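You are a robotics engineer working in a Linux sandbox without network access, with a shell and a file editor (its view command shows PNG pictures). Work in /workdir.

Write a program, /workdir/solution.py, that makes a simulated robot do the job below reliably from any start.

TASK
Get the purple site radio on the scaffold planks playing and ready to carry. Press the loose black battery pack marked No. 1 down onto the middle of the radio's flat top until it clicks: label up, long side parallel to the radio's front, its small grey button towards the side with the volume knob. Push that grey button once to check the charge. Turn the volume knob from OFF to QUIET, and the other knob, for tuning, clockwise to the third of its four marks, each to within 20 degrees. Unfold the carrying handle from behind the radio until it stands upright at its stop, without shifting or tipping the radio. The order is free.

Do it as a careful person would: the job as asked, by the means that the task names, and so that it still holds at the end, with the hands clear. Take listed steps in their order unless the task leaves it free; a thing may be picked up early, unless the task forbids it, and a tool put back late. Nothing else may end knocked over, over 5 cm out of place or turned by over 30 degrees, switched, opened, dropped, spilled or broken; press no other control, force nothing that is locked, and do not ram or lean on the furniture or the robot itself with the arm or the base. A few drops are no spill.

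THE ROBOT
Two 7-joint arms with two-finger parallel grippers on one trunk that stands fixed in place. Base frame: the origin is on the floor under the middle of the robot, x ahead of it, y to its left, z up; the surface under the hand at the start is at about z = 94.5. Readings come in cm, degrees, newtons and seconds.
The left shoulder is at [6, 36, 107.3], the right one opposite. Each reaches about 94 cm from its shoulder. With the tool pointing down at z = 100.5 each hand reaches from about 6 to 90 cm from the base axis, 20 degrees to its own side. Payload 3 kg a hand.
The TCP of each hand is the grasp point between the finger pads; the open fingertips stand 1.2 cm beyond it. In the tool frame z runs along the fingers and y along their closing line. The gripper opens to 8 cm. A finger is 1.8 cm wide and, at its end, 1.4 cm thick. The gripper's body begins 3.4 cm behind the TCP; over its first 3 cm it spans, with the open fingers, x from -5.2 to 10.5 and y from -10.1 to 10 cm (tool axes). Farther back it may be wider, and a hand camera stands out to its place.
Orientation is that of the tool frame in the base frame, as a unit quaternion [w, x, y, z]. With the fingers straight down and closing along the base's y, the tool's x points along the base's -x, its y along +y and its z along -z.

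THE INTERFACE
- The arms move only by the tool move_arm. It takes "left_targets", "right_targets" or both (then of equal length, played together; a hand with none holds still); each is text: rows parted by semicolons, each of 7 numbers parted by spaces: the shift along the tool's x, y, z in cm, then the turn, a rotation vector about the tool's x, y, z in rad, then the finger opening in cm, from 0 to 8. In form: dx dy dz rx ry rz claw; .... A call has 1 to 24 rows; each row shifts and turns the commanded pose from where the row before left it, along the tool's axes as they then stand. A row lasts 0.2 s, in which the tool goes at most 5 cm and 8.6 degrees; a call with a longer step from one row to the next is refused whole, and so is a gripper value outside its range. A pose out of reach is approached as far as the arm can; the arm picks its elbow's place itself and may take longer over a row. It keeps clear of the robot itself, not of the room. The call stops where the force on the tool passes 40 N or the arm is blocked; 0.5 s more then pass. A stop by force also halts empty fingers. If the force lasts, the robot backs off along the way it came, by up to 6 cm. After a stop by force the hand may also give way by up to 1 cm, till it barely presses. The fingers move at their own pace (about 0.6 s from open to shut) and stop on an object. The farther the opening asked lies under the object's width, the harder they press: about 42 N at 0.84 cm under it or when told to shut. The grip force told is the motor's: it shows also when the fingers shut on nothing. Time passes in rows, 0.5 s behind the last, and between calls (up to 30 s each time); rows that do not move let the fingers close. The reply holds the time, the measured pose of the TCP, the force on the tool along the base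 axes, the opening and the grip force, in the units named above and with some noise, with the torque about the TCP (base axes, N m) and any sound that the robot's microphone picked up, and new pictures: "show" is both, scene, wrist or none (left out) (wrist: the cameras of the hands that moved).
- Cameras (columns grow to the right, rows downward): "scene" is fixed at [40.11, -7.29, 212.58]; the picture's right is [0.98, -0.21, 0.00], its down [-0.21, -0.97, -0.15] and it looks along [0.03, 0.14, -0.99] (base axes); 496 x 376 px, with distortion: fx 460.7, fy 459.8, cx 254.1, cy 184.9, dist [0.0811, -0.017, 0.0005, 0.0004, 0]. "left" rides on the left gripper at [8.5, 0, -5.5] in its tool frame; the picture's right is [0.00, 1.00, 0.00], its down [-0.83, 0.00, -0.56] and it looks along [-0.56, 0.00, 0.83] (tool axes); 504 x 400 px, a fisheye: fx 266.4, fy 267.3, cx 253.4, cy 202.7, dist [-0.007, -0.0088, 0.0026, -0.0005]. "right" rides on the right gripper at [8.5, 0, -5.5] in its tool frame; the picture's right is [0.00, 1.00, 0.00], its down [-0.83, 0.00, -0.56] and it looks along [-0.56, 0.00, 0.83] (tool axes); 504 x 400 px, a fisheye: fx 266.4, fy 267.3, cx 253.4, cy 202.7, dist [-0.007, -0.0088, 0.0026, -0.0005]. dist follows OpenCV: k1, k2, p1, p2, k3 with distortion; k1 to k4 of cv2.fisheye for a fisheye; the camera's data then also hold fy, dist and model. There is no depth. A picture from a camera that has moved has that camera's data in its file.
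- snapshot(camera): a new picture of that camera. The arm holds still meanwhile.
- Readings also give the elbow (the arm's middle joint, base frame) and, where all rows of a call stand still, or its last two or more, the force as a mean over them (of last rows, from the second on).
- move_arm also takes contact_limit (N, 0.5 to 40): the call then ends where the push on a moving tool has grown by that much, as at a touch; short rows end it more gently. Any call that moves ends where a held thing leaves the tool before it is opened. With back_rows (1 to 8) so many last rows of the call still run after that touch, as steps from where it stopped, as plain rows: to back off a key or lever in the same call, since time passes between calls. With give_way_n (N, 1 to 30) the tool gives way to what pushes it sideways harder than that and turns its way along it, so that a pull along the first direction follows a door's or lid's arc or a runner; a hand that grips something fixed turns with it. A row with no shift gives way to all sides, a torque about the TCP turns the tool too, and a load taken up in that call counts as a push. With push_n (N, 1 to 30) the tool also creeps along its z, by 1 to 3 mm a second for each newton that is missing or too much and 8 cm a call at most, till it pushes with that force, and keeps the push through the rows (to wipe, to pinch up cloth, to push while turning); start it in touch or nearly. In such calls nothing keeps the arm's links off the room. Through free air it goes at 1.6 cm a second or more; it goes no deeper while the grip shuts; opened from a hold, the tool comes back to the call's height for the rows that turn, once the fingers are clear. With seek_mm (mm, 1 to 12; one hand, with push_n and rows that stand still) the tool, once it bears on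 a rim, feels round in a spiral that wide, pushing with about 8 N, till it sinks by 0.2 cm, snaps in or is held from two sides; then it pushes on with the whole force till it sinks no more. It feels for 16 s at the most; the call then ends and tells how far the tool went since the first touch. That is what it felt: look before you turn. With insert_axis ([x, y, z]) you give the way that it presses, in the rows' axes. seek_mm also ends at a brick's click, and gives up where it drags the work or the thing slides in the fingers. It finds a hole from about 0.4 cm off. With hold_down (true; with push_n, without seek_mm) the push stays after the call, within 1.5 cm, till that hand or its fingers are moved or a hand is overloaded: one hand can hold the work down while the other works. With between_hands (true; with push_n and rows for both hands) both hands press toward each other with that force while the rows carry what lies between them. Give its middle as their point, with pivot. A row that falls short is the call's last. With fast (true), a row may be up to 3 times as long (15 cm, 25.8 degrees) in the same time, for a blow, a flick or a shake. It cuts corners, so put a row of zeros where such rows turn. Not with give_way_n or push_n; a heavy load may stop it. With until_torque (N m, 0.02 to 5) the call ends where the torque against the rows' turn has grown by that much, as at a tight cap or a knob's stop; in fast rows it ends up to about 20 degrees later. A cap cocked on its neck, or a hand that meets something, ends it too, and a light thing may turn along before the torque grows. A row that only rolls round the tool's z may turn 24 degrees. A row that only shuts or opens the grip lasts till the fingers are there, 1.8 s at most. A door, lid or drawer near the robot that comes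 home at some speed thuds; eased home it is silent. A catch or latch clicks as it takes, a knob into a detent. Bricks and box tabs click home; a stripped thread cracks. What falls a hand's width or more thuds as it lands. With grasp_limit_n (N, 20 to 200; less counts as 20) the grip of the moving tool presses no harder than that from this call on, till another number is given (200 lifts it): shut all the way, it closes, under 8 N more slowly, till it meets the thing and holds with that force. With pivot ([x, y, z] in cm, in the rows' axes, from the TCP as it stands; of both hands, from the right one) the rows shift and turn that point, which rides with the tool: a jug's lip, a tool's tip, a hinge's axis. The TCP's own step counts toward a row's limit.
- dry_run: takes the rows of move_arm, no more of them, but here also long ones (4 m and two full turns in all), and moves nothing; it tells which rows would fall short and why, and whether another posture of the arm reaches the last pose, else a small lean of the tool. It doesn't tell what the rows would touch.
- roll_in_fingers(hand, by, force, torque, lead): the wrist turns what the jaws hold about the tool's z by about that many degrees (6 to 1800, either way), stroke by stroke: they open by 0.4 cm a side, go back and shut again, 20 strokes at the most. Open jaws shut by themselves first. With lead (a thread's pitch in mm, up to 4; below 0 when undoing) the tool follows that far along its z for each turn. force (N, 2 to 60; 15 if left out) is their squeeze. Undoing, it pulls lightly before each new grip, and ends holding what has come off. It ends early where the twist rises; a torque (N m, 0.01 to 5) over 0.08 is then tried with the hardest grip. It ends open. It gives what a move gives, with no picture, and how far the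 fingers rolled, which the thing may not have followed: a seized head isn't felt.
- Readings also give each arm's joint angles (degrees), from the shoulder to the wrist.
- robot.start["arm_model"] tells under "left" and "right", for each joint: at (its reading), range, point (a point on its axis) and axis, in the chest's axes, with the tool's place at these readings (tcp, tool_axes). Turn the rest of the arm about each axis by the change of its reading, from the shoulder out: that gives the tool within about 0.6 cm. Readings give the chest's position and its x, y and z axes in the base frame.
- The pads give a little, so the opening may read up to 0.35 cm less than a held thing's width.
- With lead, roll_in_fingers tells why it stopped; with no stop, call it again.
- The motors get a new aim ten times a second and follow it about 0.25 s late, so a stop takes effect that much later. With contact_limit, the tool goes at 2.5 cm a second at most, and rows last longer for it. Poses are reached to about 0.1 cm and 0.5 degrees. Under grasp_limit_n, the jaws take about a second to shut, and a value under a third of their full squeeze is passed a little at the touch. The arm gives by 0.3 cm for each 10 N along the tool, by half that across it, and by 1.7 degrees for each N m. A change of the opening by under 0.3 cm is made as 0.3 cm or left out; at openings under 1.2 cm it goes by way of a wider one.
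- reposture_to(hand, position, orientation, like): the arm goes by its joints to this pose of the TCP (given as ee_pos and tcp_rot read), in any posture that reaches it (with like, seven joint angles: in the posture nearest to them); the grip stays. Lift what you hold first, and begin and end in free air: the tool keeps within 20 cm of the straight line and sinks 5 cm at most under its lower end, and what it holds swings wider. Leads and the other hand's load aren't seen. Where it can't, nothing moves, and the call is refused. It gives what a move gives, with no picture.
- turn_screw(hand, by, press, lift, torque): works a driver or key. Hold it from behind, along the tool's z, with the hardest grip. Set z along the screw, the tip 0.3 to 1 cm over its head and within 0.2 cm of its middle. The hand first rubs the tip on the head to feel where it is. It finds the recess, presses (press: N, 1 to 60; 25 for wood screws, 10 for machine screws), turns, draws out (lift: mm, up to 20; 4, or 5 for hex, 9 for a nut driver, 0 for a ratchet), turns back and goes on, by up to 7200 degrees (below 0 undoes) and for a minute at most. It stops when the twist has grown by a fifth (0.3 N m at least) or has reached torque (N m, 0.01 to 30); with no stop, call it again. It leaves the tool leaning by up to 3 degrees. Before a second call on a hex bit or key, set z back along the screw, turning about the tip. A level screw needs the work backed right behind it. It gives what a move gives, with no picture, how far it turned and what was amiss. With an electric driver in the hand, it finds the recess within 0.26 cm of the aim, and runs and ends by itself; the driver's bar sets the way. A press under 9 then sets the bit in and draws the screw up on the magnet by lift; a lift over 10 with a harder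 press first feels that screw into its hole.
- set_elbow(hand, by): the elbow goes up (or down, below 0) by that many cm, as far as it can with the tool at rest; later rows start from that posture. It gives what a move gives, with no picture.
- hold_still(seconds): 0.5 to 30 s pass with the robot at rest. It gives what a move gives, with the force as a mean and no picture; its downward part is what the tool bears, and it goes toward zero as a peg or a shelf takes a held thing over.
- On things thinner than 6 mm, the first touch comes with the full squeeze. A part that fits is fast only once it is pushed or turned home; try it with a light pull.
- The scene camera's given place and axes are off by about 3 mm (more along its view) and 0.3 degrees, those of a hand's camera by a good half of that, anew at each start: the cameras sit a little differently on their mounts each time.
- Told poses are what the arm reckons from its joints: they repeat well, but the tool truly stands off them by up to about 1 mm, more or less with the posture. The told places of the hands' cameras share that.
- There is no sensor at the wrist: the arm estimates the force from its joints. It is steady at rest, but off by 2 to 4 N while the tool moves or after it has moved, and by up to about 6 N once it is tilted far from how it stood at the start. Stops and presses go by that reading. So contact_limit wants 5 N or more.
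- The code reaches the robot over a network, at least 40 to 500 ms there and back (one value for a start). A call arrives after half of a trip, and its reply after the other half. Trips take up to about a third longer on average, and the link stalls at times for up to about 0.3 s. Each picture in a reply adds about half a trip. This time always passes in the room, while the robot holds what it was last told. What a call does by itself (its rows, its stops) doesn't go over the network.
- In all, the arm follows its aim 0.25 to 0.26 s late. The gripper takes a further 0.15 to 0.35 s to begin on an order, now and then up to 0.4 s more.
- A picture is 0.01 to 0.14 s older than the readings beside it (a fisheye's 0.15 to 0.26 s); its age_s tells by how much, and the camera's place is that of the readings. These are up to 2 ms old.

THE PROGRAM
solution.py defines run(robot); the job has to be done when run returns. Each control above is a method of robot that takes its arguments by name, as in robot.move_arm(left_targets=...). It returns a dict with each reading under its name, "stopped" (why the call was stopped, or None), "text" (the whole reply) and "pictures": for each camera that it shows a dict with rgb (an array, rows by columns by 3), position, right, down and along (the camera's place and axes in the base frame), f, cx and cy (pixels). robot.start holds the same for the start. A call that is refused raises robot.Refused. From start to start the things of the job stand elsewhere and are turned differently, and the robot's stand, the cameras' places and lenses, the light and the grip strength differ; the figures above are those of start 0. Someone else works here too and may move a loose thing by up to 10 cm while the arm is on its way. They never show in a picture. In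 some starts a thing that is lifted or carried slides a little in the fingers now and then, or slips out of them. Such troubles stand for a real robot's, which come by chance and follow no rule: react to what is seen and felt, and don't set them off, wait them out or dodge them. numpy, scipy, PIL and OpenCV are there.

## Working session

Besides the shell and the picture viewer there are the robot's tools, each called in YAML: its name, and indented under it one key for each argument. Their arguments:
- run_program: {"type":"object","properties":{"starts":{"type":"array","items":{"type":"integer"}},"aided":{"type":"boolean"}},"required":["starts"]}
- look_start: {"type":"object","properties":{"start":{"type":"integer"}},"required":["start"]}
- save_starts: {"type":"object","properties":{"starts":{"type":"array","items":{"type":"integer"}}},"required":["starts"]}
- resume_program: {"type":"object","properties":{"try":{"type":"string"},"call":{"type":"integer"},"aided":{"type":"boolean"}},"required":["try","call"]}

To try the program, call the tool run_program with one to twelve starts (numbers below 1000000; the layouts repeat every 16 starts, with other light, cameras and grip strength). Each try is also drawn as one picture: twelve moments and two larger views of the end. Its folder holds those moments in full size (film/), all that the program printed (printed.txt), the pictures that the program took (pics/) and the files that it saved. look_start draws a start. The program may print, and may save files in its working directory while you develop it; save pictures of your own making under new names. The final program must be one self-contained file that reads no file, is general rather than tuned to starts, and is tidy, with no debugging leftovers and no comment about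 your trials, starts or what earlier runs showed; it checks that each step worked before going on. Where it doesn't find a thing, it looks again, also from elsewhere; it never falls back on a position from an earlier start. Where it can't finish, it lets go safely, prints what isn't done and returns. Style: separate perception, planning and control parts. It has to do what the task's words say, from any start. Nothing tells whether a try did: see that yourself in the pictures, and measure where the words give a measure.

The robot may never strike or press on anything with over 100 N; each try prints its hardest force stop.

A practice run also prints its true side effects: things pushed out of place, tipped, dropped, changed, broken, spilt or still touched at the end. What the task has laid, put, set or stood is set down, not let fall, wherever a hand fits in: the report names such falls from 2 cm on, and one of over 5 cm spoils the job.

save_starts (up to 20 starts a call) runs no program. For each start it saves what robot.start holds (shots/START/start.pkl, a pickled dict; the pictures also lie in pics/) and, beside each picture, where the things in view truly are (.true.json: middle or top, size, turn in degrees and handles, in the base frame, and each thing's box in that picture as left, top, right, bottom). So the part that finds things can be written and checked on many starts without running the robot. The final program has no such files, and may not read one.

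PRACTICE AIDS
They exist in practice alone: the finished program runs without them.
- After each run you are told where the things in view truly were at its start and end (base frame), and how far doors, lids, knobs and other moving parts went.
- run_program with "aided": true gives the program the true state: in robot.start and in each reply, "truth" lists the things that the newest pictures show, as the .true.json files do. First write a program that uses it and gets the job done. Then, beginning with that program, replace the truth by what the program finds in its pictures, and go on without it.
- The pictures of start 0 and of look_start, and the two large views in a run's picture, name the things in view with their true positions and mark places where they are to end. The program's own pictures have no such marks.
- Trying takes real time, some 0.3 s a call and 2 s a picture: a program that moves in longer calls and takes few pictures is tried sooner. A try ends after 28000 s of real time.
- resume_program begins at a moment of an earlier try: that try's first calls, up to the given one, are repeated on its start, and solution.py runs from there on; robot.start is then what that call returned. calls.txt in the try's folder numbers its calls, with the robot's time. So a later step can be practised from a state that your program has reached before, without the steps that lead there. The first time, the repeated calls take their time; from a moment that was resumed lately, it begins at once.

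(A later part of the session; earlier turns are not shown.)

View /workdir/runs/038_start234/film.png

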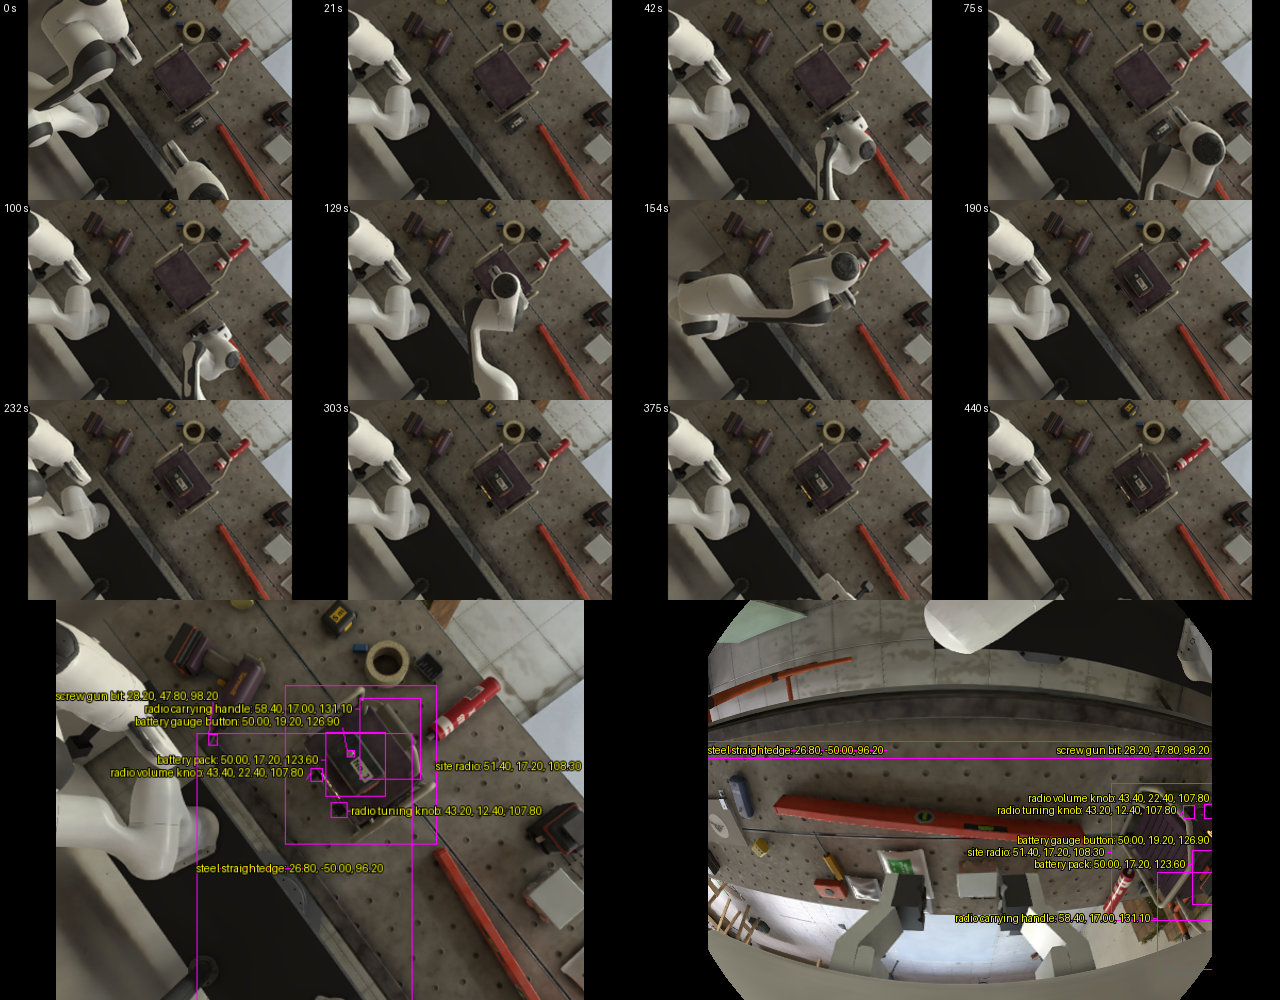

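```bash
cd /workdir/dev/d; wc -l *.py; cat 40_job.py
```

```text
  106 10_base.py
  253 20_see.py
   52 25_read.py
  116 28_plan.py
  133 30_arm.py
  370 40_job.py
   45 90_dev.py
 1075 total


class Job:
    """The steps of the job; each looks first and checks what it did."""

    def __init__(self, robot):
        self.robot = robot
        readings = dict(robot.start)
        self.left, self.right = Arm(robot, "left", readings), Arm(robot, "right", readings)
        self.tracker = Tracker()
        self.radio = None
        self.pack_place = None
        self.clear_z = CLEAR_Z

    def attempt(self, step, tries):
        """Try a step until it works; gives the last trouble or None."""
        for _ in range(tries):
            try:
                return step()
            except (Trouble, self.robot.Refused) as error:
                trouble = error
        return trouble

    def withdraw(self):
        for arm in (self.left, self.right):
            if arm.pose.pos[2] < self.clear_z - 1 and arm.pose.distance(arm.home) > 1:
                if arm.claw == 0:
                    arm.grip(8 if arm.width > 3 else 3)
                arm.move(arm.pose.backed(3), pace=1)
            arm.park(self.clear_z)

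    # ---------------------------------------------------------------------------------------- looking

    def look(self, camera):
        self.robot.hold_still(seconds=0.5)
        picture = Picture(camera, self.robot.snapshot(camera=camera)["pictures"][camera])
        self.tracker.correct(picture)
        return picture

    def look_from(self, arm, pose):
        arm.claw = 8.0
        arm.travel(arm.leaned_to_reach(pose), pose.pos[2])
        return self.look(arm.hand)

    def search_pictures(self):
        """Pictures of the work area: the scene camera's, then the hands' from one spot after the other."""
        self.withdraw()
        yield self.look("scene")
        for x, y in SEARCH_SPOTS:
            arm, other = (self.left, self.right) if y >= 0 else (self.right, self.left)
            other.park(self.clear_z)
            yield self.look_from(arm, Pose([x, y, ABOVE_HANDLE_Z], pointing_down(0)))

    def survey_radio(self):
        """Find the radio and measure its place in two views from above."""
        for picture in self.search_pictures():
            rough = spot_radio(picture, WORK_AREA, 40)
            if rough:
                self.right.park(self.clear_z)
                for second_view, heading in enumerate((0, -90)):
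                    view = top_view(rough, heading)
                    close = self.look_from(self.left, view.at_height(self.clear_z))
                    rough = spot_radio(close, rough.pos, 12)
                    self.radio = rough and self.tracker.locate(close, "radio", rough, second_view)
                    if not self.radio:
                        break
                else:
                    return
        raise Trouble("the radio was not found")

    def see_pack(self, arm, view, near, face="label", second_view=False):
        """The pose of the pack's upper face from a view over `near`, or None."""
        picture = self.look_from(arm, view)
        for span, least_score in ((2.5, 0.5), (12, FACES[face].least_score)):
            score, pack = spot_pack(picture, face, near.pos, span)
            if score > least_score and face == "label":
                pack = self.tracker.locate(picture, "pack", pack, second_view)
            if score > least_score and pack:
                if lies_on_top(pack):
                    self.radio = self.tracker.follow(picture, "radio") or self.radio
                return pack
        return None

    def pack_guesses(self, picture):
        """Upper faces and rough poses that the pack may have, the likeliest first."""
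        areas = [("label", WORK_AREA, 45), ("label", self.radio @ (PACK_HEIGHT * UP), 9)]
        if self.pack_place:
            areas += [(face, self.pack_place.at_height(PLANKS_Z + FACES[face].height).pos, 24) for face in ("side", "base")]
        guesses = sorted(((*spot_pack(picture, face, near, span), face) for face, near, span in areas), key=lambda g: -g[0])
        return [(face, rough) for score, rough, face in guesses if score > FACES[face].least_score]

    def find_pack(self):
        """The pack's pose and upper face, on the planks or on the radio, and the arm that has come over it."""
        for picture in self.search_pictures():
            for face, pack in self.pack_guesses(picture):
                on_left = lies_on_top(pack) or pack.pos[1] > self.radio.pos[1] + 5
                arm, other = (self.left, self.right) if on_left else (self.right, self.left)
                other.park(self.clear_z)
                for second_view, heading in enumerate((0,) if lies_on_top(pack) else (-90 * arm.side, 0)):
                    pack = pack and self.see_pack(arm, pack_view(pack, heading), pack, face, second_view)
                if pack:
                    self.pack_place = self.pack_place or pack
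                    return pack, face, arm
        raise Trouble("the pack was not found")

    # ----------------------------------------------------------------------------------- the battery

    def fit_pack(self):
        self.survey_radio()
        for _ in range(6):
            pack, face, arm = self.find_pack()
            if lies_on_top(pack):
                return self.seat(pack)
            grasp = self.pick(arm, pack, face)
            if face == "label":
                self.carry(arm, face, grasp, plan_way_up(self.radio, grasp, arm))
                arm.go(arm.pose.shifted([-8, 12 * arm.side, 2]))
            else:
                place = plan_turning_place(self.radio, self.pack_place.pos, face, arm)
                self.carry(arm, face, grasp, plan_way_aside(grasp, place))
                self.tip_over(arm, place, face)
        raise Trouble("the pack does not come to lie on the radio")

    def look_closer(self, arm, above, pack, face="label"):
        """Come down to `above`, turning only where the hand is clear of the radio, and see the pack from there."""
        if arm.elbow_inside:
            arm.park()
        if abs(wrap(heading_of(above) - heading_of(arm.pose))) > 10 or arm.pose.distance(above) > 6:
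            arm.travel(above.at_height(max(CLEAR_Z, above.pos[2])))
        arm.claw = 8.0
        arm.go(above, pace=2)
        pack = self.see_pack(arm, above, pack, face)
        if not pack:
            raise Trouble("the pack is no longer where it was seen")
        return pack

    def pick(self, arm, pack, face):
        """Grip the pack on the planks, first drawing it clear of whatever is in the way; gives the grasp."""
        goal = None
        for _ in range(8):
            grasp = None if goal else plan_pick(self.radio, pack, arm)
            above = grasp.raised(13).shifted(-4 * grasp.rot[:, 0]) if grasp else plan_drag(self.radio, pack, arm)[0].raised(6)
            expected, pack = pack, self.look_closer(arm, above, pack, face)
            if pack.distance(expected) > 1.5:
                continue
            if not grasp:
                pack, goal = self.drag(arm, pack, goal), None
            elif grasp := plan_pick(self.radio, pack, arm):
                if self.take(arm, pack, face, grasp):
                    return grasp
                goal = plan_turning_place(self.radio, self.pack_place.pos, face, arm)
        raise Trouble("the pack is hemmed in")

    @staticmethod
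    def stroke(arm, touch, by, push):
        """Bear on the pack's top with the fingertips and move them along."""
        if not arm.move(touch.raised(0.6), pace=0.3, contact_limit=6):
            arm.touch_down(1.4)
        arm.stay(4, push_n=push)
        arm.move(arm.pose.shifted(by), pace=0.35, push_n=push)

    def drag(self, arm, pack, goal):
        """Slide the pack a little way; gives where it should lie then."""
        touch, arm.claw, by = plan_drag(self.radio, pack, arm, goal)
        self.stroke(arm, touch, by, push=11)
        arm.go(arm.pose.raised(6), pace=1.5)
        return pack.shifted(by)

    def tip_over(self, arm, pack, face):
        """Give a fallen pack a quarter turn about its long axis, the way that brings its label up."""
        above = Pose(pack.pos + 4 * arm.side * Y, pointing_down(pack.yaw - 90 * arm.side)).raised(12)
        pack = self.look_closer(arm, above, pack, face)
        outward = pack.rot[:, 1] * np.sign(arm.side * pack.rot[1, 1])
        way = outward if face == "side" and not label_shows(self.look(arm.hand), pack, outward) else -outward
        touch = plan_tip(pack, face, way, arm)
        arm.claw = 4.0
        arm.go(touch.raised(4), pace=2)
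        self.stroke(arm, touch, 2.6 * way, push=18)
        arm.move(arm.pose.shifted(3.7 * way - 1.8 * UP))  # in one row, which swings it past its balance
        arm.go(arm.pose.raised(8), pace=1.5)

    def take(self, arm, pack, face, grasp):
        """Put the fingers round the pack and shut them; gives False if they meet something on their way."""
        before = grasp.shifted(4 * pack.rot[:, 2])
        arm.go(before, within=0.1)
        if arm.move(grasp, pace=0.3, contact_limit=8):
            arm.go(before, pace=1)
            return False
        arm.grip(0, grasp_limit_n=200)
        self.check_hold(arm, face)
        return True

    @staticmethod
    def check_hold(arm, face="label"):
        if abs(arm.width - FACES[face].width) > 0.5:
            raise Trouble("the pack is not in the fingers")

    def set_down(self, arm, face="label"):
        """Lower the pack until it stands flat, and let go."""
        arm.touch_down(arm.pose.pos[2] - PLANKS_Z)
        self.check_hold(arm, face)
        arm.stay(4, push_n=12)
        arm.ease()
        arm.grip(8)
        arm.go(arm.pose.backed(4.5), pace=1)

    def carry(self, arm, face, grasp, way):
        """Carry the pack along the way and set it down there, or back where it was if the way is blocked."""
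        try:
            arm.go(grasp.raised(3), pace=1)
            arm.go(*way, pace=3)
        except Trouble:
            self.check_hold(arm, face)
            arm.move(grasp.at_height(arm.pose.pos[2]), grasp.raised(3), pace=2, contact_limit=15)
            self.set_down(arm, face)
            raise
        self.set_down(arm, face)

    def seat(self, pack):
        """Move the pack that lies on the radio's top onto its seat and press until it snaps in."""
        arm = self.left
        pack = self.look_closer(arm, arm.leaned_to_reach(pack_view(pack, pack.yaw)), pack)
        if not self.take(arm, pack, "label", pack_grasp(pack, pack.yaw)):
            raise Trouble("the fingers met something on their way round the pack")
        seated = self.radio @ SEAT @ pack.inverse() @ arm.pose
        try:
            arm.travel(seated.raised(2), max(seated.pos[2], arm.pose.pos[2]) + 2, pace=1, turn_pace=6)
            for options in ({}, {"seek_mm": 8}):
                arm.go(seated.raised(2), within=0.1, pace=0.5)
                arm.heard = ""
                arm.touch_down(2.8)
                self.check_hold(arm)
                arm.stay(15, push_n=30, **options)
                if "snap" in arm.heard:
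                    break
        except Trouble:
            self.check_hold(arm)
            self.set_down(arm)
            raise
        arm.ease()
        arm.grip(8)
        arm.go(arm.pose.raised(4), pace=1)
        if "snap" not in arm.heard:
            raise Trouble("the pack did not click in")
        self.see_seated_pack()

    def see_seated_pack(self):
        seat = self.radio @ SEAT
        pack = self.see_pack(self.left, pack_grasp(seat, seat.yaw).raised(9), seat)
        if not pack or not is_on_seat(self.radio, pack):
            raise Trouble("the pack is not seen on its seat")
        return pack

    def check_charge(self):
        """Push the pack's button once."""
        arm = self.left
        self.survey_radio()
        pack = self.see_seated_pack()
        arm.grip(0, grasp_limit_n=20)
        touch = Pose(pack @ BUTTON + FINGERTIP * UP, pointing_down(pack.yaw))
        arm.go(touch.raised(0.6), within=0.1, pace=2)
        arm.heard = ""
        for limit in (9, 18):
            if "click" not in arm.heard:
                arm.touch_down(1.4, limit)
        arm.go(touch.raised(5), pace=1)
        if not lamps_lit(self.look(arm.hand), pack) and "click" not in arm.heard:
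            raise Trouble("the gauge did not light")

    # ------------------------------------------------------------------------------------- the knobs

    def set_knobs(self):
        """Turn both knobs to their marks with the arm that has room before the radio, and see that it plays."""
        self.survey_radio()
        self.left.park(self.clear_z)
        arm = self.right if self.radio.pos[1] > 0 else self.left
        ready = Pose([30, 20 * arm.side, CLEAR_Z], pointing_down(180))
        arm.claw = 3.0
        arm.travel(ready)
        front = front_view(self.radio)
        arm.go(front.at_height(RADIO_TOP_Z + 7))
        try:
            picture = self.see_front(arm)
            for name, (y, first_mark, mark) in KNOBS.items():
                for turns_left in (2, 1, 0):
                    angle = pointer_angle(picture, self.radio, y)
                    if angle is not None and abs(angle - mark) < 10:
                        break
                    if angle is None or not turns_left:
                        raise Trouble(f"the {name} knob is not seen at its mark")
                    self.turn_knob(arm, y, max(angle, first_mark), mark)
                    picture = self.see_front(arm)
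            if not display_lit(picture, self.radio):
                raise Trouble("the radio's display stays dark")
        finally:
            if arm.claw == 0:
                arm.grip(3.0)
                arm.move(arm.pose.backed(3.5), pace=1)
            arm.move(Pose(arm.pose.pos, front.rot).at_height(RADIO_TOP_Z + 7), ready)

    def see_front(self, arm):
        arm.go(front_view(self.radio), pace=3)
        picture = self.look(arm.hand)
        radio = self.tracker.follow(picture, "radio")
        if not radio:
            raise Trouble("the radio's front is not where it was expected")
        self.radio = radio
        return picture

    def turn_knob(self, arm, y, start, end):
        arm.go(knob_pose(self.radio, y, 5.3, start))
        arm.go(knob_pose(self.radio, y, 4, start), within=0.1)
        if arm.move(knob_pose(self.radio, y, 2, start), pace=0.3, contact_limit=8):
            arm.move(arm.pose.backed(2), pace=1)
            raise Trouble("the fingers met something on their way round the knob")
        arm.grip(0, grasp_limit_n=20)
        if 0.5 < arm.width < 1.8:
            arm.move(knob_pose(self.radio, y, 2, end), turn_pace=6)
        arm.grip(3.0)
        arm.go(arm.pose.backed(3.3), pace=1)

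    # ------------------------------------------------------------------------------------ the handle

    def raise_handle(self):
        """Lift the handle with one finger behind its side arm until it meets its stop."""
        arm = self.left
        self.survey_radio()
        beside = handle_pose(self.radio, 0, 1.2, 5)
        arm.travel(Pose(beside.pos + [-8, 6, 10], pointing_down(self.radio.yaw - 180, -15)), self.clear_z)
        arm.go(beside, pace=3)
        self.clear_z = ABOVE_HANDLE_Z
        try:
            for sweeps_left in (2, 1, 0):
                angle = handle_angle(self.look(arm.hand), self.radio)
                if angle is not None and angle > 87:
                    break
                if angle is None or not sweeps_left:
                    raise Trouble("the handle is not seen upright")
                self.sweep_handle(arm, max(angle, 0))
        finally:
            arm.move(Pose(arm.pose.backed(4).pos, turn("x", -35) @ pointing_down(180)).at_height(ABOVE_HANDLE_Z))
            arm.move(arm.pose.shifted([-10, 10, 0]))

    def sweep_handle(self, arm, start):
        arm.go(handle_pose(self.radio, start, 1.2, 5), pace=2)
        arm.go(handle_pose(self.radio, start, 1.2), pace=1, contact_limit=8)
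        angles = np.linspace(start, 88, 10)
        stopped = arm.move(*(handle_pose(self.radio, angle) for angle in angles), pace=0.5, contact_limit=14)
        if not stopped:
            back, pushes = self.radio.rot[:, 0], []
            for angle in np.arange(89, 96):
                arm.move(handle_pose(self.radio, angle), pace=0.15)
                arm.stay(3)
                pushes.append(arm.force @ back)
                if pushes[-1] > min(pushes) + 3.5:
                    break
        here = arm.pose.shifted(self.radio.rot @ [1.2, 0, -0.3])
        arm.go(here, here.shifted(6 * self.radio.rot[:, 1]), pace=1)


def run(robot):
    job = Job(robot)
    for what, step, tries in (("the battery pack is not fitted", job.fit_pack, 6),
                              ("the charge is not checked", job.check_charge, 2),
                              ("the radio is not set and playing", job.set_knobs, 3),
                              ("the handle is not raised", job.raise_handle, 3),
                              ("the hands are not parked", job.withdraw, 3)):
        trouble = job.attempt(step, tries)
        if trouble:
            print(f"Not done: {what}: {trouble}")
```

```bash
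cd /workdir/dev/d; cat 10_base.py 28_plan.py 30_arm.py
```

```text
"""Gets the site radio playing and ready to carry.

Lengths are in cm, angles in degrees, forces in N. The file has four parts: the measures of the things,
perception (pictures to poses and readings), planning (poses to places for the hands) and control.
"""
import itertools
from collections import namedtuple

import cv2
import numpy as np
from scipy.ndimage import gaussian_filter1d
from scipy.spatial.transform import Rotation


# ======================================================================================================
# Geometry and the measures of the things
# ======================================================================================================

X, Y, UP = np.eye(3)


def turn(axis, degrees):
    """Rotation matrix about the axis 'x', 'y' or 'z'."""
    return Rotation.from_euler(axis, degrees, degrees=True).as_matrix()


def wrap(degrees, around=0.0):
    """The same angle, within half a turn of `around`."""
    return (degrees - around + 180.0) % 360.0 - 180.0 + around


def unit(vectors):
    return vectors / np.linalg.norm(vectors, axis=-1, keepdims=True)


def bearing(vector):
    return np.degrees(np.arctan2(vector[1], vector[0]))


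class Pose:
    """A position and an orientation; `a @ b` chains poses, `a @ points` places points."""

    def __init__(self, pos=(0, 0, 0), rot=None):
        self.pos = np.array(pos, float)
        self.rot = np.eye(3) if rot is None else np.array(rot, float)

    @classmethod
    def from_values(cls, values):
        """From a position and turns about x, y and z."""
        return cls(values[:3], Rotation.from_euler("xyz", values[3:], degrees=True).as_matrix())

    def __matmul__(self, other):
        if isinstance(other, Pose):
            return Pose(self @ other.pos, self.rot @ other.rot)
        return np.asarray(other, float) @ self.rot.T + self.pos

    def inverse(self):
        return Pose(-self.rot.T @ self.pos, self.rot.T)

    def shifted(self, by):
        return Pose(self.pos + by, self.rot)

    def raised(self, by):
        return self.shifted(by * UP)

    def at_height(self, z):
        return self.raised(z - self.pos[2])

    def backed(self, by):
        return self.shifted(-by * self.rot[:, 2])

    def distance(self, other):
        return np.linalg.norm(self.pos - other.pos)

    @property
    def yaw(self):
        return bearing(self.rot[:, 0])


PLANKS_Z = 94.5

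# The pack, in its own frame: origin in the middle of its top, x from the button towards the label.
PACK_HEIGHT = 5.8
Face = namedtuple("Face", "width height least_score")  # height when it lies on top; the score of a match to believe
FACES = {"label": Face(7.2, PACK_HEIGHT, 0.55), "side": Face(PACK_HEIGHT, 7.2, 0.63), "base": Face(7.2, 6.3, 0.63)}
LABEL = (-0.5, 4.53, 1.12)  # near end, far end, half width
BUTTON = np.array([-2.0, 0.0, 0.5])
LAMPS = np.array([-4.2, 0.0, 0.0])

# The radio, in its own frame: origin in the middle of its top, x to its back, y to the volume knob's side.
RADIO_TOP_Z = PLANKS_Z + 26.2
CASE_HALF = np.array([8.48, 10.88, 0.0])
CASE_ROUNDING = 1.4
FRAME = (-12.4, 23.5, 13.6)  # front, back (with the folded handle), half width
SEAT = Pose([-2.42, 0, PACK_HEIGHT], turn("z", -90))
FACE_X = -8.5
BEZEL = (5.36, -6.7, -2.74)  # half width, lower and upper edge
GRILLE_Z = -15.45
KNOB_Z = -12.7
POINTER_X = FACE_X - 2.45
KNOBS = {"volume": (5.0, -90, 0), "tuning": (-5.0, -105, 35)}  # y, first mark, mark asked for (clockwise from upright)
HINGE = np.array([6.2, 0, -2.0])
TUBE_RADIUS = 0.72
HANDLE_TUBES = (((3.0, 8.6), (8.6, 8.6), TUBE_RADIUS),  # from and to (distance from the hinge, y), radius
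                ((9.8, 8.2), (14.5, 5.55), TUBE_RADIUS),
                ((15.55, 4.0), (15.55, 0.0), 1.37))


# ======================================================================================================
# Planning
# ======================================================================================================

def pointing_down(heading, lean=0.0):
    """Fingers down; at heading 0 the camera is on the robot's side and a lean points the fingers ahead."""
    return turn("z", heading) @ turn("y", -lean) @ np.diag([-1.0, 1.0, -1.0])


def heading_of(pose):
    return bearing(pose.rot[:, 1]) - 90


CLEAR_Z = RADIO_TOP_Z + 13.5  # a hand passes over the radio with the pack on it
ABOVE_HANDLE_Z = RADIO_TOP_Z + 21
FINGERTIP = 1.4  # beyond the TCP
GRASP_DEPTH = 1.7  # of the TCP under the pack's top
CARRY_LEAN = 10
WORK_AREA = np.array([55.0, 0.0, PLANKS_Z + PACK_HEIGHT])
SEARCH_SPOTS = ((48, -22), (40, 0), (48, 22), (62, -28), (62, 28))
HAND_OUTLINE = np.array([(x, y, -3.4) for x in (-3.5, 3.5) for y in np.linspace(-10.1, 10.1, 9)]
                        + [(x, y, z) for x in (-5.5, 11) for y in (-4, 4) for z in (-3.4, -9)]
                        + [(x, y, -20) for x in (-5, 5) for y in (-5, 5)])


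def lies_on_top(pack):
    return pack.pos[2] > RADIO_TOP_Z


def is_on_seat(radio, pack):
    seat = radio @ SEAT
    return pack.distance(seat) < 0.5 and abs(wrap(pack.yaw - seat.yaw)) < 5


def gaps_to_frame(radio, points):
    """How far points lie outside the radio's front, back, right and left."""
    x, y, _ = np.moveaxis(radio.inverse() @ points, -1, 0)
    front, back, half = FRAME
    return np.stack([front - x, x - back, -half - y, y - half], axis=-1)


def pack_grasp(pack, heading, lean=0.0):
    return pack @ Pose(-GRASP_DEPTH * UP, pointing_down(heading - pack.yaw, lean))


def pack_view(pack, heading, ahead=0.0):
    return Pose(pack.pos + ahead * turn("z", heading) @ X, pointing_down(heading)).at_height(CLEAR_Z)


def plan_pick(radio, pack, arm):
    """A grasp of the pack on the planks that keeps the hand off the radio, or None."""
    grasp = pack_grasp(pack, wrap(2 * pack.yaw, -60 * arm.side) / 2, CARRY_LEAN)
    return grasp if gaps_to_frame(radio, grasp @ HAND_OUTLINE).max(axis=1).min() > 1.2 else None


def plan_drag(radio, pack, arm, goal=None):
    """Where the fingertips bear on the pack, their opening, and a short stroke: to `goal`, or away from the radio."""
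    gaps = gaps_to_frame(radio, pack.pos)
    away = radio.rot @ (-X, X, -Y, Y)[gaps.argmax()] * [1, 1, 0]
    needed = next((d for d in np.arange(0.5, 3, 0.5) if plan_pick(radio, pack.shifted(d * away), arm)), 3.2)
    stroke = 3 * unit((goal.pos - pack.pos) * [1, 1, 0]) if goal else (needed + 0.8) * away
    spot = pack.pos + away * max(4.0 - gaps.max(), 0.0 if goal else -1.0) + 1.6 * UP
    opening = 4 / max(abs(away @ pack.rot[:, 0]), 4 / 7)
    return Pose(spot, pointing_down(bearing(-away), 25)), opening, stroke


def plan_way_up(radio, grasp, arm):
    """The way from a grasp on the planks to just above the near half of the radio's top."""
    for x, y, heading in ((-1.7, 5, 0), (-1.7, 6.5, 0), (-2.7, 6.5, 15), (-3.7, 6.6, 15), (-5.2, 6.7, 15)):
        put = radio @ Pose([x, y * arm.side, PACK_HEIGHT - GRASP_DEPTH], pointing_down(-heading * arm.side, CARRY_LEAN))
        if arm.reaches(put.raised(3.5)):
            break
    over = next((put.raised(z) for z in np.arange(6, 3.5, -0.5) if arm.reaches(put.raised(z))), put.raised(3.5))
    return grasp.at_height(over.pos[2]), over, put.raised(3)


def plan_turning_place(radio, free_spot, face, arm):
    """Where a fallen pack has room to be tipped either way: beside the radio, abreast of a spot known to be free."""
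    place = radio @ Pose([(radio.inverse() @ free_spot)[0] - 3, arm.side * (FRAME[2] + 17), 0])
    return place.at_height(PLANKS_Z + FACES[face].height)


def plan_way_aside(grasp, place):
    """A low way to just above the turning place that goes round the radio."""
    put = pack_grasp(place, place.yaw, CARRY_LEAN)
    lifted = grasp.raised(7)
    return lifted, lifted.shifted(Y * (put.pos - grasp.pos)), put.raised(7), put.raised(3)


def plan_tip(pack, face, way, arm):
    """Where the fingertips bear on the pack, near an upper edge, to tip it that way."""
    spot = pack.pos + way * (FACES[face].width / 2 - 0.7) + FINGERTIP * UP
    return Pose(spot, pointing_down(wrap(2 * pack.yaw) / 2 - 90 * arm.side))


def top_view(radio, heading):
    return radio @ Pose([1.3 if heading == 0 else 0, 0, CLEAR_Z - RADIO_TOP_Z], pointing_down(heading))


def front_view(radio):
    return radio @ Pose([FACE_X - 7, 0, KNOB_Z], turn("y", -90) @ pointing_down(180))


def knob_pose(radio, y, distance, angle):
    """The TCP `distance` before the radio's front, rolled to close on a knob at `angle`; the wrist a little higher."""
    return radio @ Pose([FACE_X - distance, y, KNOB_Z], turn("y", 10) @ turn("x", angle) @ turn("y", -90) @ pointing_down(180))


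def handle_pose(radio, angle, gap=0.0, aside=0.0):
    """Open fingers from the left, the lower one as a peg `gap` behind the handle's side arm at `angle`."""
    rot, swing = turn("x", -70) @ pointing_down(180), turn("y", -angle)
    arm = HINGE + swing @ [11.3, 7.0 + aside, -TUBE_RADIUS - gap]
    peg = arm + 0.9 * np.clip(angle / 15, 0, 1) * X
    return radio @ Pose(peg + 4 * rot[:, 1] * np.sign(rot[2, 1]), rot)


# ======================================================================================================
# Control
# ======================================================================================================

class Trouble(Exception):
    """A step did not go as planned."""


class Arm:
    """Moves one hand through poses of the base frame."""

    MAX_ROWS = 24
    PARK_JOINTS = [40, -57, -16, 107, -17, 127, 20]  # shoulder turned aside, which leaves the other arm most room

    def __init__(self, robot, hand, readings):
        self.robot, self.hand, self.readings = robot, hand, readings
        self.side = 1 if hand == "left" else -1
        start = robot.start
        self.shoulder = start["chest position"] + np.array(start["arm_model"][hand]["point"][0]) @ start["chest axes"]
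        self.home = Pose([24, 42 * self.side, 140], pointing_down(0))
        self.claw = 8.0
        self.heard = ""

    @property
    def pose(self):
        w, x, y, z = self.readings[f"{self.hand}_tcp_rot"]
        return Pose(self.readings[f"{self.hand}_ee_pos"], Rotation.from_quat([x, y, z, w]).as_matrix())

    @property
    def force(self):
        return np.array(self.readings[f"{self.hand}_force"])

    @property
    def width(self):
        return self.readings[f"{self.hand}_grip_width"]

    @property
    def joints(self):
        return self.readings[f"{self.hand}_joint angles"]

    @property
    def elbow_inside(self):
        """Whether the upper arm has swung over, which brings the forearm across the work."""
        return abs(self.joints[2]) > 90

    def reaches(self, pose):
        """Whether the wrist, 20.7 behind the TCP and 8.8 beside the tool's axis, is within the arm's stretch."""
        along, way = pose.rot[:, 2], self.shoulder - pose.backed(20.7).pos
        return np.hypot(way @ along, np.linalg.norm(np.cross(way, along)) - 8.8) < 70.5

    def leaned_to_reach(self, pose):
        axis = unit(np.cross(pose.pos - self.shoulder, UP))
        for lean in np.radians(np.arange(0, 35, 3)):
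            leaned = Pose(pose.pos, Rotation.from_rotvec(axis * lean).as_matrix() @ pose.rot)
            if self.reaches(leaned):
                break
        return leaned

    def drawn_in_to_reach(self, pose):
        inward = unit((self.shoulder - pose.pos) * [1, 1, 0])
        return pose.shifted(inward * next((by for by in range(20) if self.reaches(pose.shifted(by * inward))), 0))

    def _play(self, rows, **options):
        """Run rows; gives why they were stopped, or None."""
        for rows_of_call in np.array_split(rows, -(-len(rows) // self.MAX_ROWS)):
            targets = "; ".join(" ".join(f"{value:.4f}" for value in (*row, self.claw)) for row in rows_of_call)
            reply = self.robot.move_arm(**{f"{self.hand}_targets": targets}, **options)
            self.readings.update(reply)
            self.heard += "".join(line for line in reply["text"].splitlines() if line.startswith("heard"))
            if reply["stopped"]:
                return reply["stopped"]
        return None

    def move(self, *way, pace=4.5, turn_pace=8.0, **options):
        """Straight through the poses, by at most `pace` cm and `turn_pace` degrees a row; gives why it was stopped."""
        rows, here = [], self.pose
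        for goal in way:
            spin, shift = Rotation.from_matrix(here.rot.T @ goal.rot).as_rotvec(), goal.pos - here.pos
            count = 1 + int(max(np.linalg.norm(shift) / pace, np.degrees(np.linalg.norm(spin)) / turn_pace))
            for i in range(count):
                rot = here.rot @ Rotation.from_rotvec(spin * i / count).as_matrix()
                rows.append([*(rot.T @ shift / count), *(spin / count)])
            here = goal
        return self._play(rows, **options)

    def go(self, *way, within=1.0, **options):
        """A move through free air that has to arrive."""
        for _ in range(3):
            stopped = self.move(*way, **options)
            if stopped or not within < self.pose.distance(way[-1]) < 4:
                break
            way = way[-1:]
        if stopped or self.pose.distance(way[-1]) > 1.0:
            raise Trouble(f"the {self.hand} hand did not get where it was sent ({stopped or 'out of reach'})")

    def travel(self, goal, height=CLEAR_Z, **options):
        """Up to `height`, across while the wrist turns the way that its range allows, then down to the goal."""
        here = self.pose
        start = wrap(heading_of(here), bearing(here.pos - self.shoulder) + self.side * self.joints[6])
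        end = wrap(heading_of(goal), -65 * self.side)
        way = [self.drawn_in_to_reach(pose.at_height(max(height, pose.pos[2]))) for pose in (here, goal)]
        if abs(end - start) > 120:
            way.insert(1, Pose((way[0].pos + way[1].pos) / 2, pointing_down((start + end) / 2)))
        self.go(*way, goal, **options)

    def stay(self, rows=1, **options):
        return self._play(np.zeros((rows, 6)), **options)

    def grip(self, claw, **options):
        self.claw = claw
        self.stay(**options)

    def touch_down(self, depth, limit=6):
        """Sink slowly by at most `depth`; gives whether the hand met something."""
        return self.move(self.pose.raised(-depth), pace=0.12, contact_limit=limit) is not None

    def ease(self):
        """Rise until the hand hardly presses."""
        for _ in range(5):
            self.stay(3)
            if self.force[2] < 5:
                return
            self.move(self.pose.raised((self.force[2] - 3) / 22), pace=0.3)

    def park(self, height=CLEAR_Z):
        """Out of the way of the other arm and of the scene camera."""
        if self.pose.distance(self.home) > 1:
            self.travel(self.home, height)
        if abs(self.joints[0] - self.PARK_JOINTS[0]) > 10:
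            self.readings.update(self.robot.reposture_to(hand=self.hand, position=self.home.pos.tolist(),
                                                         orientation=[0, 0, 1, 0], like=self.PARK_JOINTS))
```

```bash
cd /workdir/dev; cat l.sh m.sh k.sh; sh l.sh 038_start234 220 | tail -90
```

```text
cat /workdir/runs/$1/log.txt | sed -E "s/ gaug:-?0.0\///; s/ volu:0.0\/ tuni:0.0\///; s/ carr:-?0.0\///; s/site:\[[^]]*\][-0-9.]*\/[0-9]*//; s/'hardest press[^']*'//; s/; the commanded pose[^[]*//" | cut -c1-${2:-230}
sh /workdir/dev/l.sh $1 400 | sed -E 's/ q \[[^]]*\]//; s/much as was a.*//; s/stopped in row ([0-9]+) \([a-z]* hand\):/r\1/' | grep -v 'spot_radio\|survey_radio\|reposture_to' | cut -c1-${2:-170}
for r in "$@"; do echo == $r; sh /workdir/dev/m.sh $r | grep 'TROUBLE\|heard\|snap.*batt\|shows\|REFUSED\|reach\|left the\|_n.: 20}\|force on\|blocked\|None' | grep -v grasp_limit | awk '{k=$0; sub(/^#[0-9]+ snap [0-9]+ /,"",k); if (k!=p) print; p=k}' | cut -c1-170; done
#162 l 14  > 293.6 [52.71, 16.93, 134.22] F [0.0, -1.6, 2.6] w 7.96 q [46, -5, -22, 84, -2, 101, -69]  
#164 snap 27 left survey_radio  volu:90.1/ tuni:0.0/ batt:[50.5, 17.2, 123.6]-92.0/0
    spot_radio <[ 53.08  16.92 120.7 ] -3.0>
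    locate <[ 52.93  17.25 120.71] -1.9>
#165 l 14  > 298.4 [23.89, 41.91, 139.96] F [-0.1, -1.7, 2.7] w 7.96 q [21, -53, -12, 108, -12, 123, 8]  
#166 l 1 reposture_to > 299.6 [24.02, 42.04, 139.98] F [0.1, -0.2, 3.2] w 7.96 q [38, -56, -16, 108, -16, 126, 19]  
#167 r 13  > 302.8 [27.09, -31.04, 137.16] F [-2.3, -0.3, 0.9] w 2.99 q [85, -62, -21, 112, -23, 126, -29]  
#168 r 13  > 306.1 [30.07, -20.01, 134.25] F [-0.1, -0.6, 0.4] w 2.99 q [125, -67, -30, 110, -35, 127, -92]  
#169 r 12  > 309.3 [37.44, 17.76, 127.68] F [0.6, 0.5, -0.8] w 2.99 q [138, 3, -62, 112, -92, 78, -67]  
#170 r 7  > 311.3 [37.53, 17.75, 108.01] F [-0.7, 1.2, -0.2] w 2.99 q [126, 25, -55, 119, -85, 67, -44]  
#172 snap 28 right see_front  volu:90.1/ tuni:0.0/ batt:[50.5, 17.2, 123.6]-92.0/0
    follow <[ 52.92  17.19 120.68] -1.8>
    pointer_angle 1.41
    pointer_angle -107.13
#173 r 14  > 315.9 [39.03, 12.65, 108.07] F [-0.4, -1.3, -0.8] w 2.99 q [127, 10, -57, 128, -89, 65, -152]  
#174 r 1  > 316.7 [40.27, 12.56, 107.92] F [0.6, -0.4, -0.5] w 2.99 q [125, 11, -57, 127, -90, 63, -152]  
#175 r 7 {'contact_limit': 8} > 318.9 [41.99, 12.56, 107.98] F [0.0, 1.2, 0.4] w 2.99 q [125, 13, -59, 126, -90, 60, -152] stopped in row 7 (right hand): CONTACT much as was a 
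#176 r 2  > 319.9 [40.02, 12.67, 108.33] F [-0.9, 0.3, -0.1] w 2.99 q [127, 11, -58, 127, -89, 63, -152]  
TROUBLE the fingers met something on their way round the knob
#177 r 13  > 323.1 [40.01, 12.66, 126.42] F [-0.8, -0.9, -0.5] w 2.99 q [129, -10, -53, 121, -102, 82, -72]  
#178 r 13  > 326.3 [30.04, -20.09, 134.18] F [-1.1, 0.0, 0.5] w 2.99 q [122, -66, -30, 111, -34, 126, -94]  
#179 r 13  > 329.4 [27.1, -31.11, 137.08] F [-2.4, 0.5, -0.8] w 2.99 q [82, -61, -21, 112, -22, 125, -32]  
#180 r 13  > 332.6 [24.09, -42.07, 139.94] F [-1.0, -0.7, 0.5] w 2.99 q [44, -57, -17, 107, -18, 128, 23]  
#182 snap 29 scene search_pictures  volu:90.1/ tuni:0.0/ batt:[50.5, 17.2, 123.6]-92.0/0
    spot_radio <[ 52.7   17.34 120.7 ] -3.0>
#183 l 11  > 337.0 [53.95, 17.27, 134.18] F [-0.1, -0.9, 4.2] w 7.96 q [46, -3, -24, 82, -1, 102, 19]  
#185 snap 30 left survey_radio  volu:90.1/ tuni:0.0/ batt:[50.5, 17.2, 123.6]-92.0/0
    spot_radio <[ 52.68  16.94 120.7 ] -3.0>
    locate <[ 52.93  17.25 120.72] -1.7>
#186 l 14  > 341.6 [52.74, 16.99, 134.2] F [-0.4, -0.2, 3.1] w 7.96 q [48, -5, -23, 84, -2, 101, -69]  
#188 snap 31 left survey_radio  volu:90.1/ tuni:0.0/ batt:[50.5, 17.2, 123.6]-92.0/0
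    spot_radio <[ 53.1   17.32 120.7 ] -3.0>
    locate <[ 52.93  17.25 120.69] -1.8>
#189 l 14  > 346.4 [23.95, 41.89, 139.87] F [-0.6, -0.7, 1.8] w 7.96 q [21, -53, -12, 109, -11, 123, 7]  
#190 l 1 reposture_to > 347.7 [23.97, 42.01, 139.98] F [-0.1, -0.4, 1.8] w 7.96 q [38, -56, -16, 108, -17, 126, 20]  
#191 r 13  > 350.9 [27.11, -31.01, 137.12] F [-1.3, 0.3, 1.0] w 2.99 q [82, -61, -21, 112, -22, 125, -32]  
#192 r 13  > 354.1 [30.05, -20.0, 134.25] F [-2.0, -1.1, 1.5] w 2.99 q [121, -65, -30, 111, -34, 126, -94]  
#193 r 12  > 357.1 [37.54, 17.65, 127.77] F [0.0, -0.4, -0.3] w 2.99 q [132, 2, -56, 112, -93, 78, -66]  
#194 r 7  > 359.1 [37.37, 17.8, 108.04] F [-0.5, 0.3, -0.6] w 2.99 q [124, 23, -51, 119, -86, 68, -44]  
#196 snap 32 right see_front  volu:90.1/ tuni:0.0/ batt:[50.5, 17.2, 123.6]-92.0/0
    follow <[ 52.91  17.19 120.67] -1.8>
    pointer_angle -0.21
    pointer_angle -106.28
#197 r 14  > 363.9 [38.97, 12.65, 107.95] F [1.2, 0.2, -0.1] w 2.99 q [124, 9, -54, 128, -89, 65, -152]  
#198 r 1  > 364.7 [40.25, 12.56, 107.99] F [0.0, -0.4, -0.3] w 2.99 q [126, 11, -57, 127, -89, 63, -152]  
#199 r 7 {'contact_limit': 8} > 367.0 [42.01, 12.56, 108.06] F [-1.5, -0.7, 0.6] w 2.99 q [123, 12, -57, 126, -90, 60, -152] stopped in row 7 (right hand): CONTACT much as was a 
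#200 r 3  > 368.2 [40.07, 12.64, 108.36] F [-0.1, 0.1, -0.6] w 2.99 q [125, 10, -56, 127, -90, 64, -152]  
TROUBLE the fingers met something on their way round the knob
#201 r 13  > 371.4 [40.04, 12.64, 126.34] F [0.2, 0.1, -0.4] w 2.99 q [127, -10, -51, 122, -102, 81, -72]  
#202 r 13  > 374.6 [29.9, -19.92, 134.27] F [0.3, 0.3, 0.8] w 2.99 q [121, -65, -30, 111, -34, 125, -94]  
#203 r 13  > 377.8 [26.93, -31.01, 137.21] F [-0.9, -0.2, -0.3] w 2.99 q [81, -60, -20, 112, -22, 125, -32]  
#204 r 13  > 381.0 [24.07, -42.04, 140.1] F [-0.7, -0.5, 0.2] w 2.99 q [42, -57, -17, 107, -18, 128, 22]  
#206 snap 33 scene search_pictures  volu:90.1/ tuni:-0.0/ batt:[50.5, 17.2, 123.6]-92.0/0
    spot_radio <[ 52.7   17.34 120.7 ] -3.0>
#207 l 11  > 385.3 [54.04, 17.28, 134.16] F [0.4, -0.7, 2.7] w 7.96 q [46, -3, -24, 82, -1, 101, 19]  
#209 snap 34 left survey_radio  volu:90.1/ tuni:-0.0/ batt:[50.5, 17.2, 123.6]-92.0/0
    spot_radio <[ 52.68  16.94 120.7 ] -3.0>
    locate <[ 52.91  17.29 120.74] -1.6>
#210 l 14  > 390.0 [52.68, 16.96, 134.21] F [-0.8, -0.3, 2.1] w 7.96 q [47, -5, -23, 84, -2, 102, -69]  
#212 snap 35 left survey_radio  volu:90.1/ tuni:-0.0/ batt:[50.5, 17.2, 123.6]-92.0/0
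    spot_radio <[ 53.08  16.92 120.7 ] -3.0>
    locate <[ 52.91  17.25 120.7 ] -1.6>
#213 l 14  > 394.6 [62.65, 33.4, 130.58] F [-0.5, -1.0, 2.2] w 7.96 q [46, -9, -40, 96, -7, 76, -174]  
#214 l 9  > 397.1 [70.82, 27.45, 120.55] F [-4.1, -1.8, 2.1] w 7.96 q [22, 26, -43, 86, 81, 106, -203]  
#216 snap 36 left raise_handle  volu:90.1/ tuni:-0.0/ batt:[50.5, 17.2, 123.6]-92.0/0
    handle_angle 0
#217 l 1  > 399.3 [70.69, 27.32, 120.58] F [-4.2, -2.4, 1.6] w 7.96 q [23, 25, -43, 87, 81, 105, -203]  
#218 l 5 {'contact_limit': 8} > 401.8 [70.49, 22.41, 120.47] F [-4.2, -1.3, 1.8] w 7.96 q [27, 23, -41, 89, 81, 100, -202]  
#219 l 20 {'contact_limit': 14} > 406.4 [69.54, 22.44, 128.99] F [0.1, -1.0, -1.8] w 8.01 q [27, 20, -42, 82, 81, 103, -193]  
#220 l 20 {'contact_limit': 14} > 411.1 [61.38, 22.63, 133.91] F [-0.6, -0.3, 1.7] w 7.94 q [33, 1, -41, 96, 70, 96, -190]  
#221 l 3  > 412.3 [61.15, 22.62, 133.77] F [-0.6, -1.1, 1.7] w 7.94 q [34, 0, -40, 98, 69, 95, -190]  
#222 l 3  > 413.4 [61.14, 22.61, 133.77] F [-1.1, -1.1, 2.0] w 7.94 q [34, 0, -40, 98, 69, 95, -190]  
#223 l 2  > 414.4 [60.88, 22.66, 133.72] F [-1.4, -2.4, 2.2] w 7.94 q [34, 0, -40, 98, 68, 96, -190]  
#224 l 3  > 415.6 [60.9, 22.67, 133.56] F [-2.4, -2.2, 2.4] w 7.94 q [34, 0, -40, 98, 68, 96, -190]  
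#225 l 2  > 416.6 [60.74, 22.65, 133.69] F [0.8, -2.2, 0.0] w 7.99 q [34, -1, -40, 99, 68, 94, -190]  
#226 l 3  > 417.8 [60.69, 22.65, 133.71] F [0.8, -0.9, -0.1] w 7.99 q [34, -2, -40, 99, 68, 94, -190]  
#227 l 2  > 418.8 [60.55, 22.66, 133.77] F [1.4, -1.9, -0.2] w 7.99 q [34, -1, -40, 98, 68, 95, -190]  
#228 l 3  > 419.9 [60.53, 22.65, 133.78] F [0.9, -1.7, 0.2] w 7.99 q [34, -1, -40, 98, 68, 95, -190]  
#229 l 2  > 420.9 [60.29, 22.65, 133.79] F [1.2, -1.2, 0.0] w 7.99 q [34, -2, -40, 99, 68, 95, -190]  
#230 l 3  > 422.1 [60.28, 22.65, 133.8] F [0.9, -1.4, 0.3] w 7.99 q [34, -2, -40, 99, 68, 95, -190]  
#231 l 2  > 423.1 [60.16, 22.65, 133.85] F [1.4, -3.7, 0.9] w 7.96 q [34, -3, -40, 100, 67, 94, -190]  
#232 l 3  > 424.3 [60.16, 22.65, 133.85] F [1.2, -3.5, 1.0] w 7.96 q [34, -3, -40, 100, 67, 94, -190]  
#233 l 9  > 426.7 [61.46, 28.58, 133.53] F [-3.3, -1.5, 0.6] w 7.96 q [28, 3, -44, 94, 70, 104, -192]  
#235 snap 37 left raise_handle  volu:90.0/ tuni:0.0/ carr:90.0/ batt:[50.0, 17.2, 123.6]-92.0/1
    handle_angle 91
#236 l 5  > 429.6 [61.54, 32.4, 141.71] F [-0.7, -2.5, 2.0] w 7.96 q [23, 18, -50, 53, 54, 120, -180]  
#237 l 4  > 431.0 [51.53, 42.31, 141.57] F [-1.2, -1.3, 2.9] w 7.96 q [29, -4, -50, 74, 34, 118, -187]  
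#238 l 13  > 434.2 [37.73, 42.21, 141.75] F [0.7, 0.2, 1.9] w 7.96 q [9, -30, -11, 94, -6, 115, -93]  
#239 l 13  > 437.4 [24.02, 41.97, 139.97] F [0.9, -0.2, 2.7] w 7.96 q [-20, -50, 0, 109, 0, 121, -19]  
#240 l 1 reposture_to > 439.8 [23.98, 41.97, 140.04] F [-1.0, -1.4, 4.0] w 7.96 q [39, -56, -16, 107, -17, 127, 20]  
```

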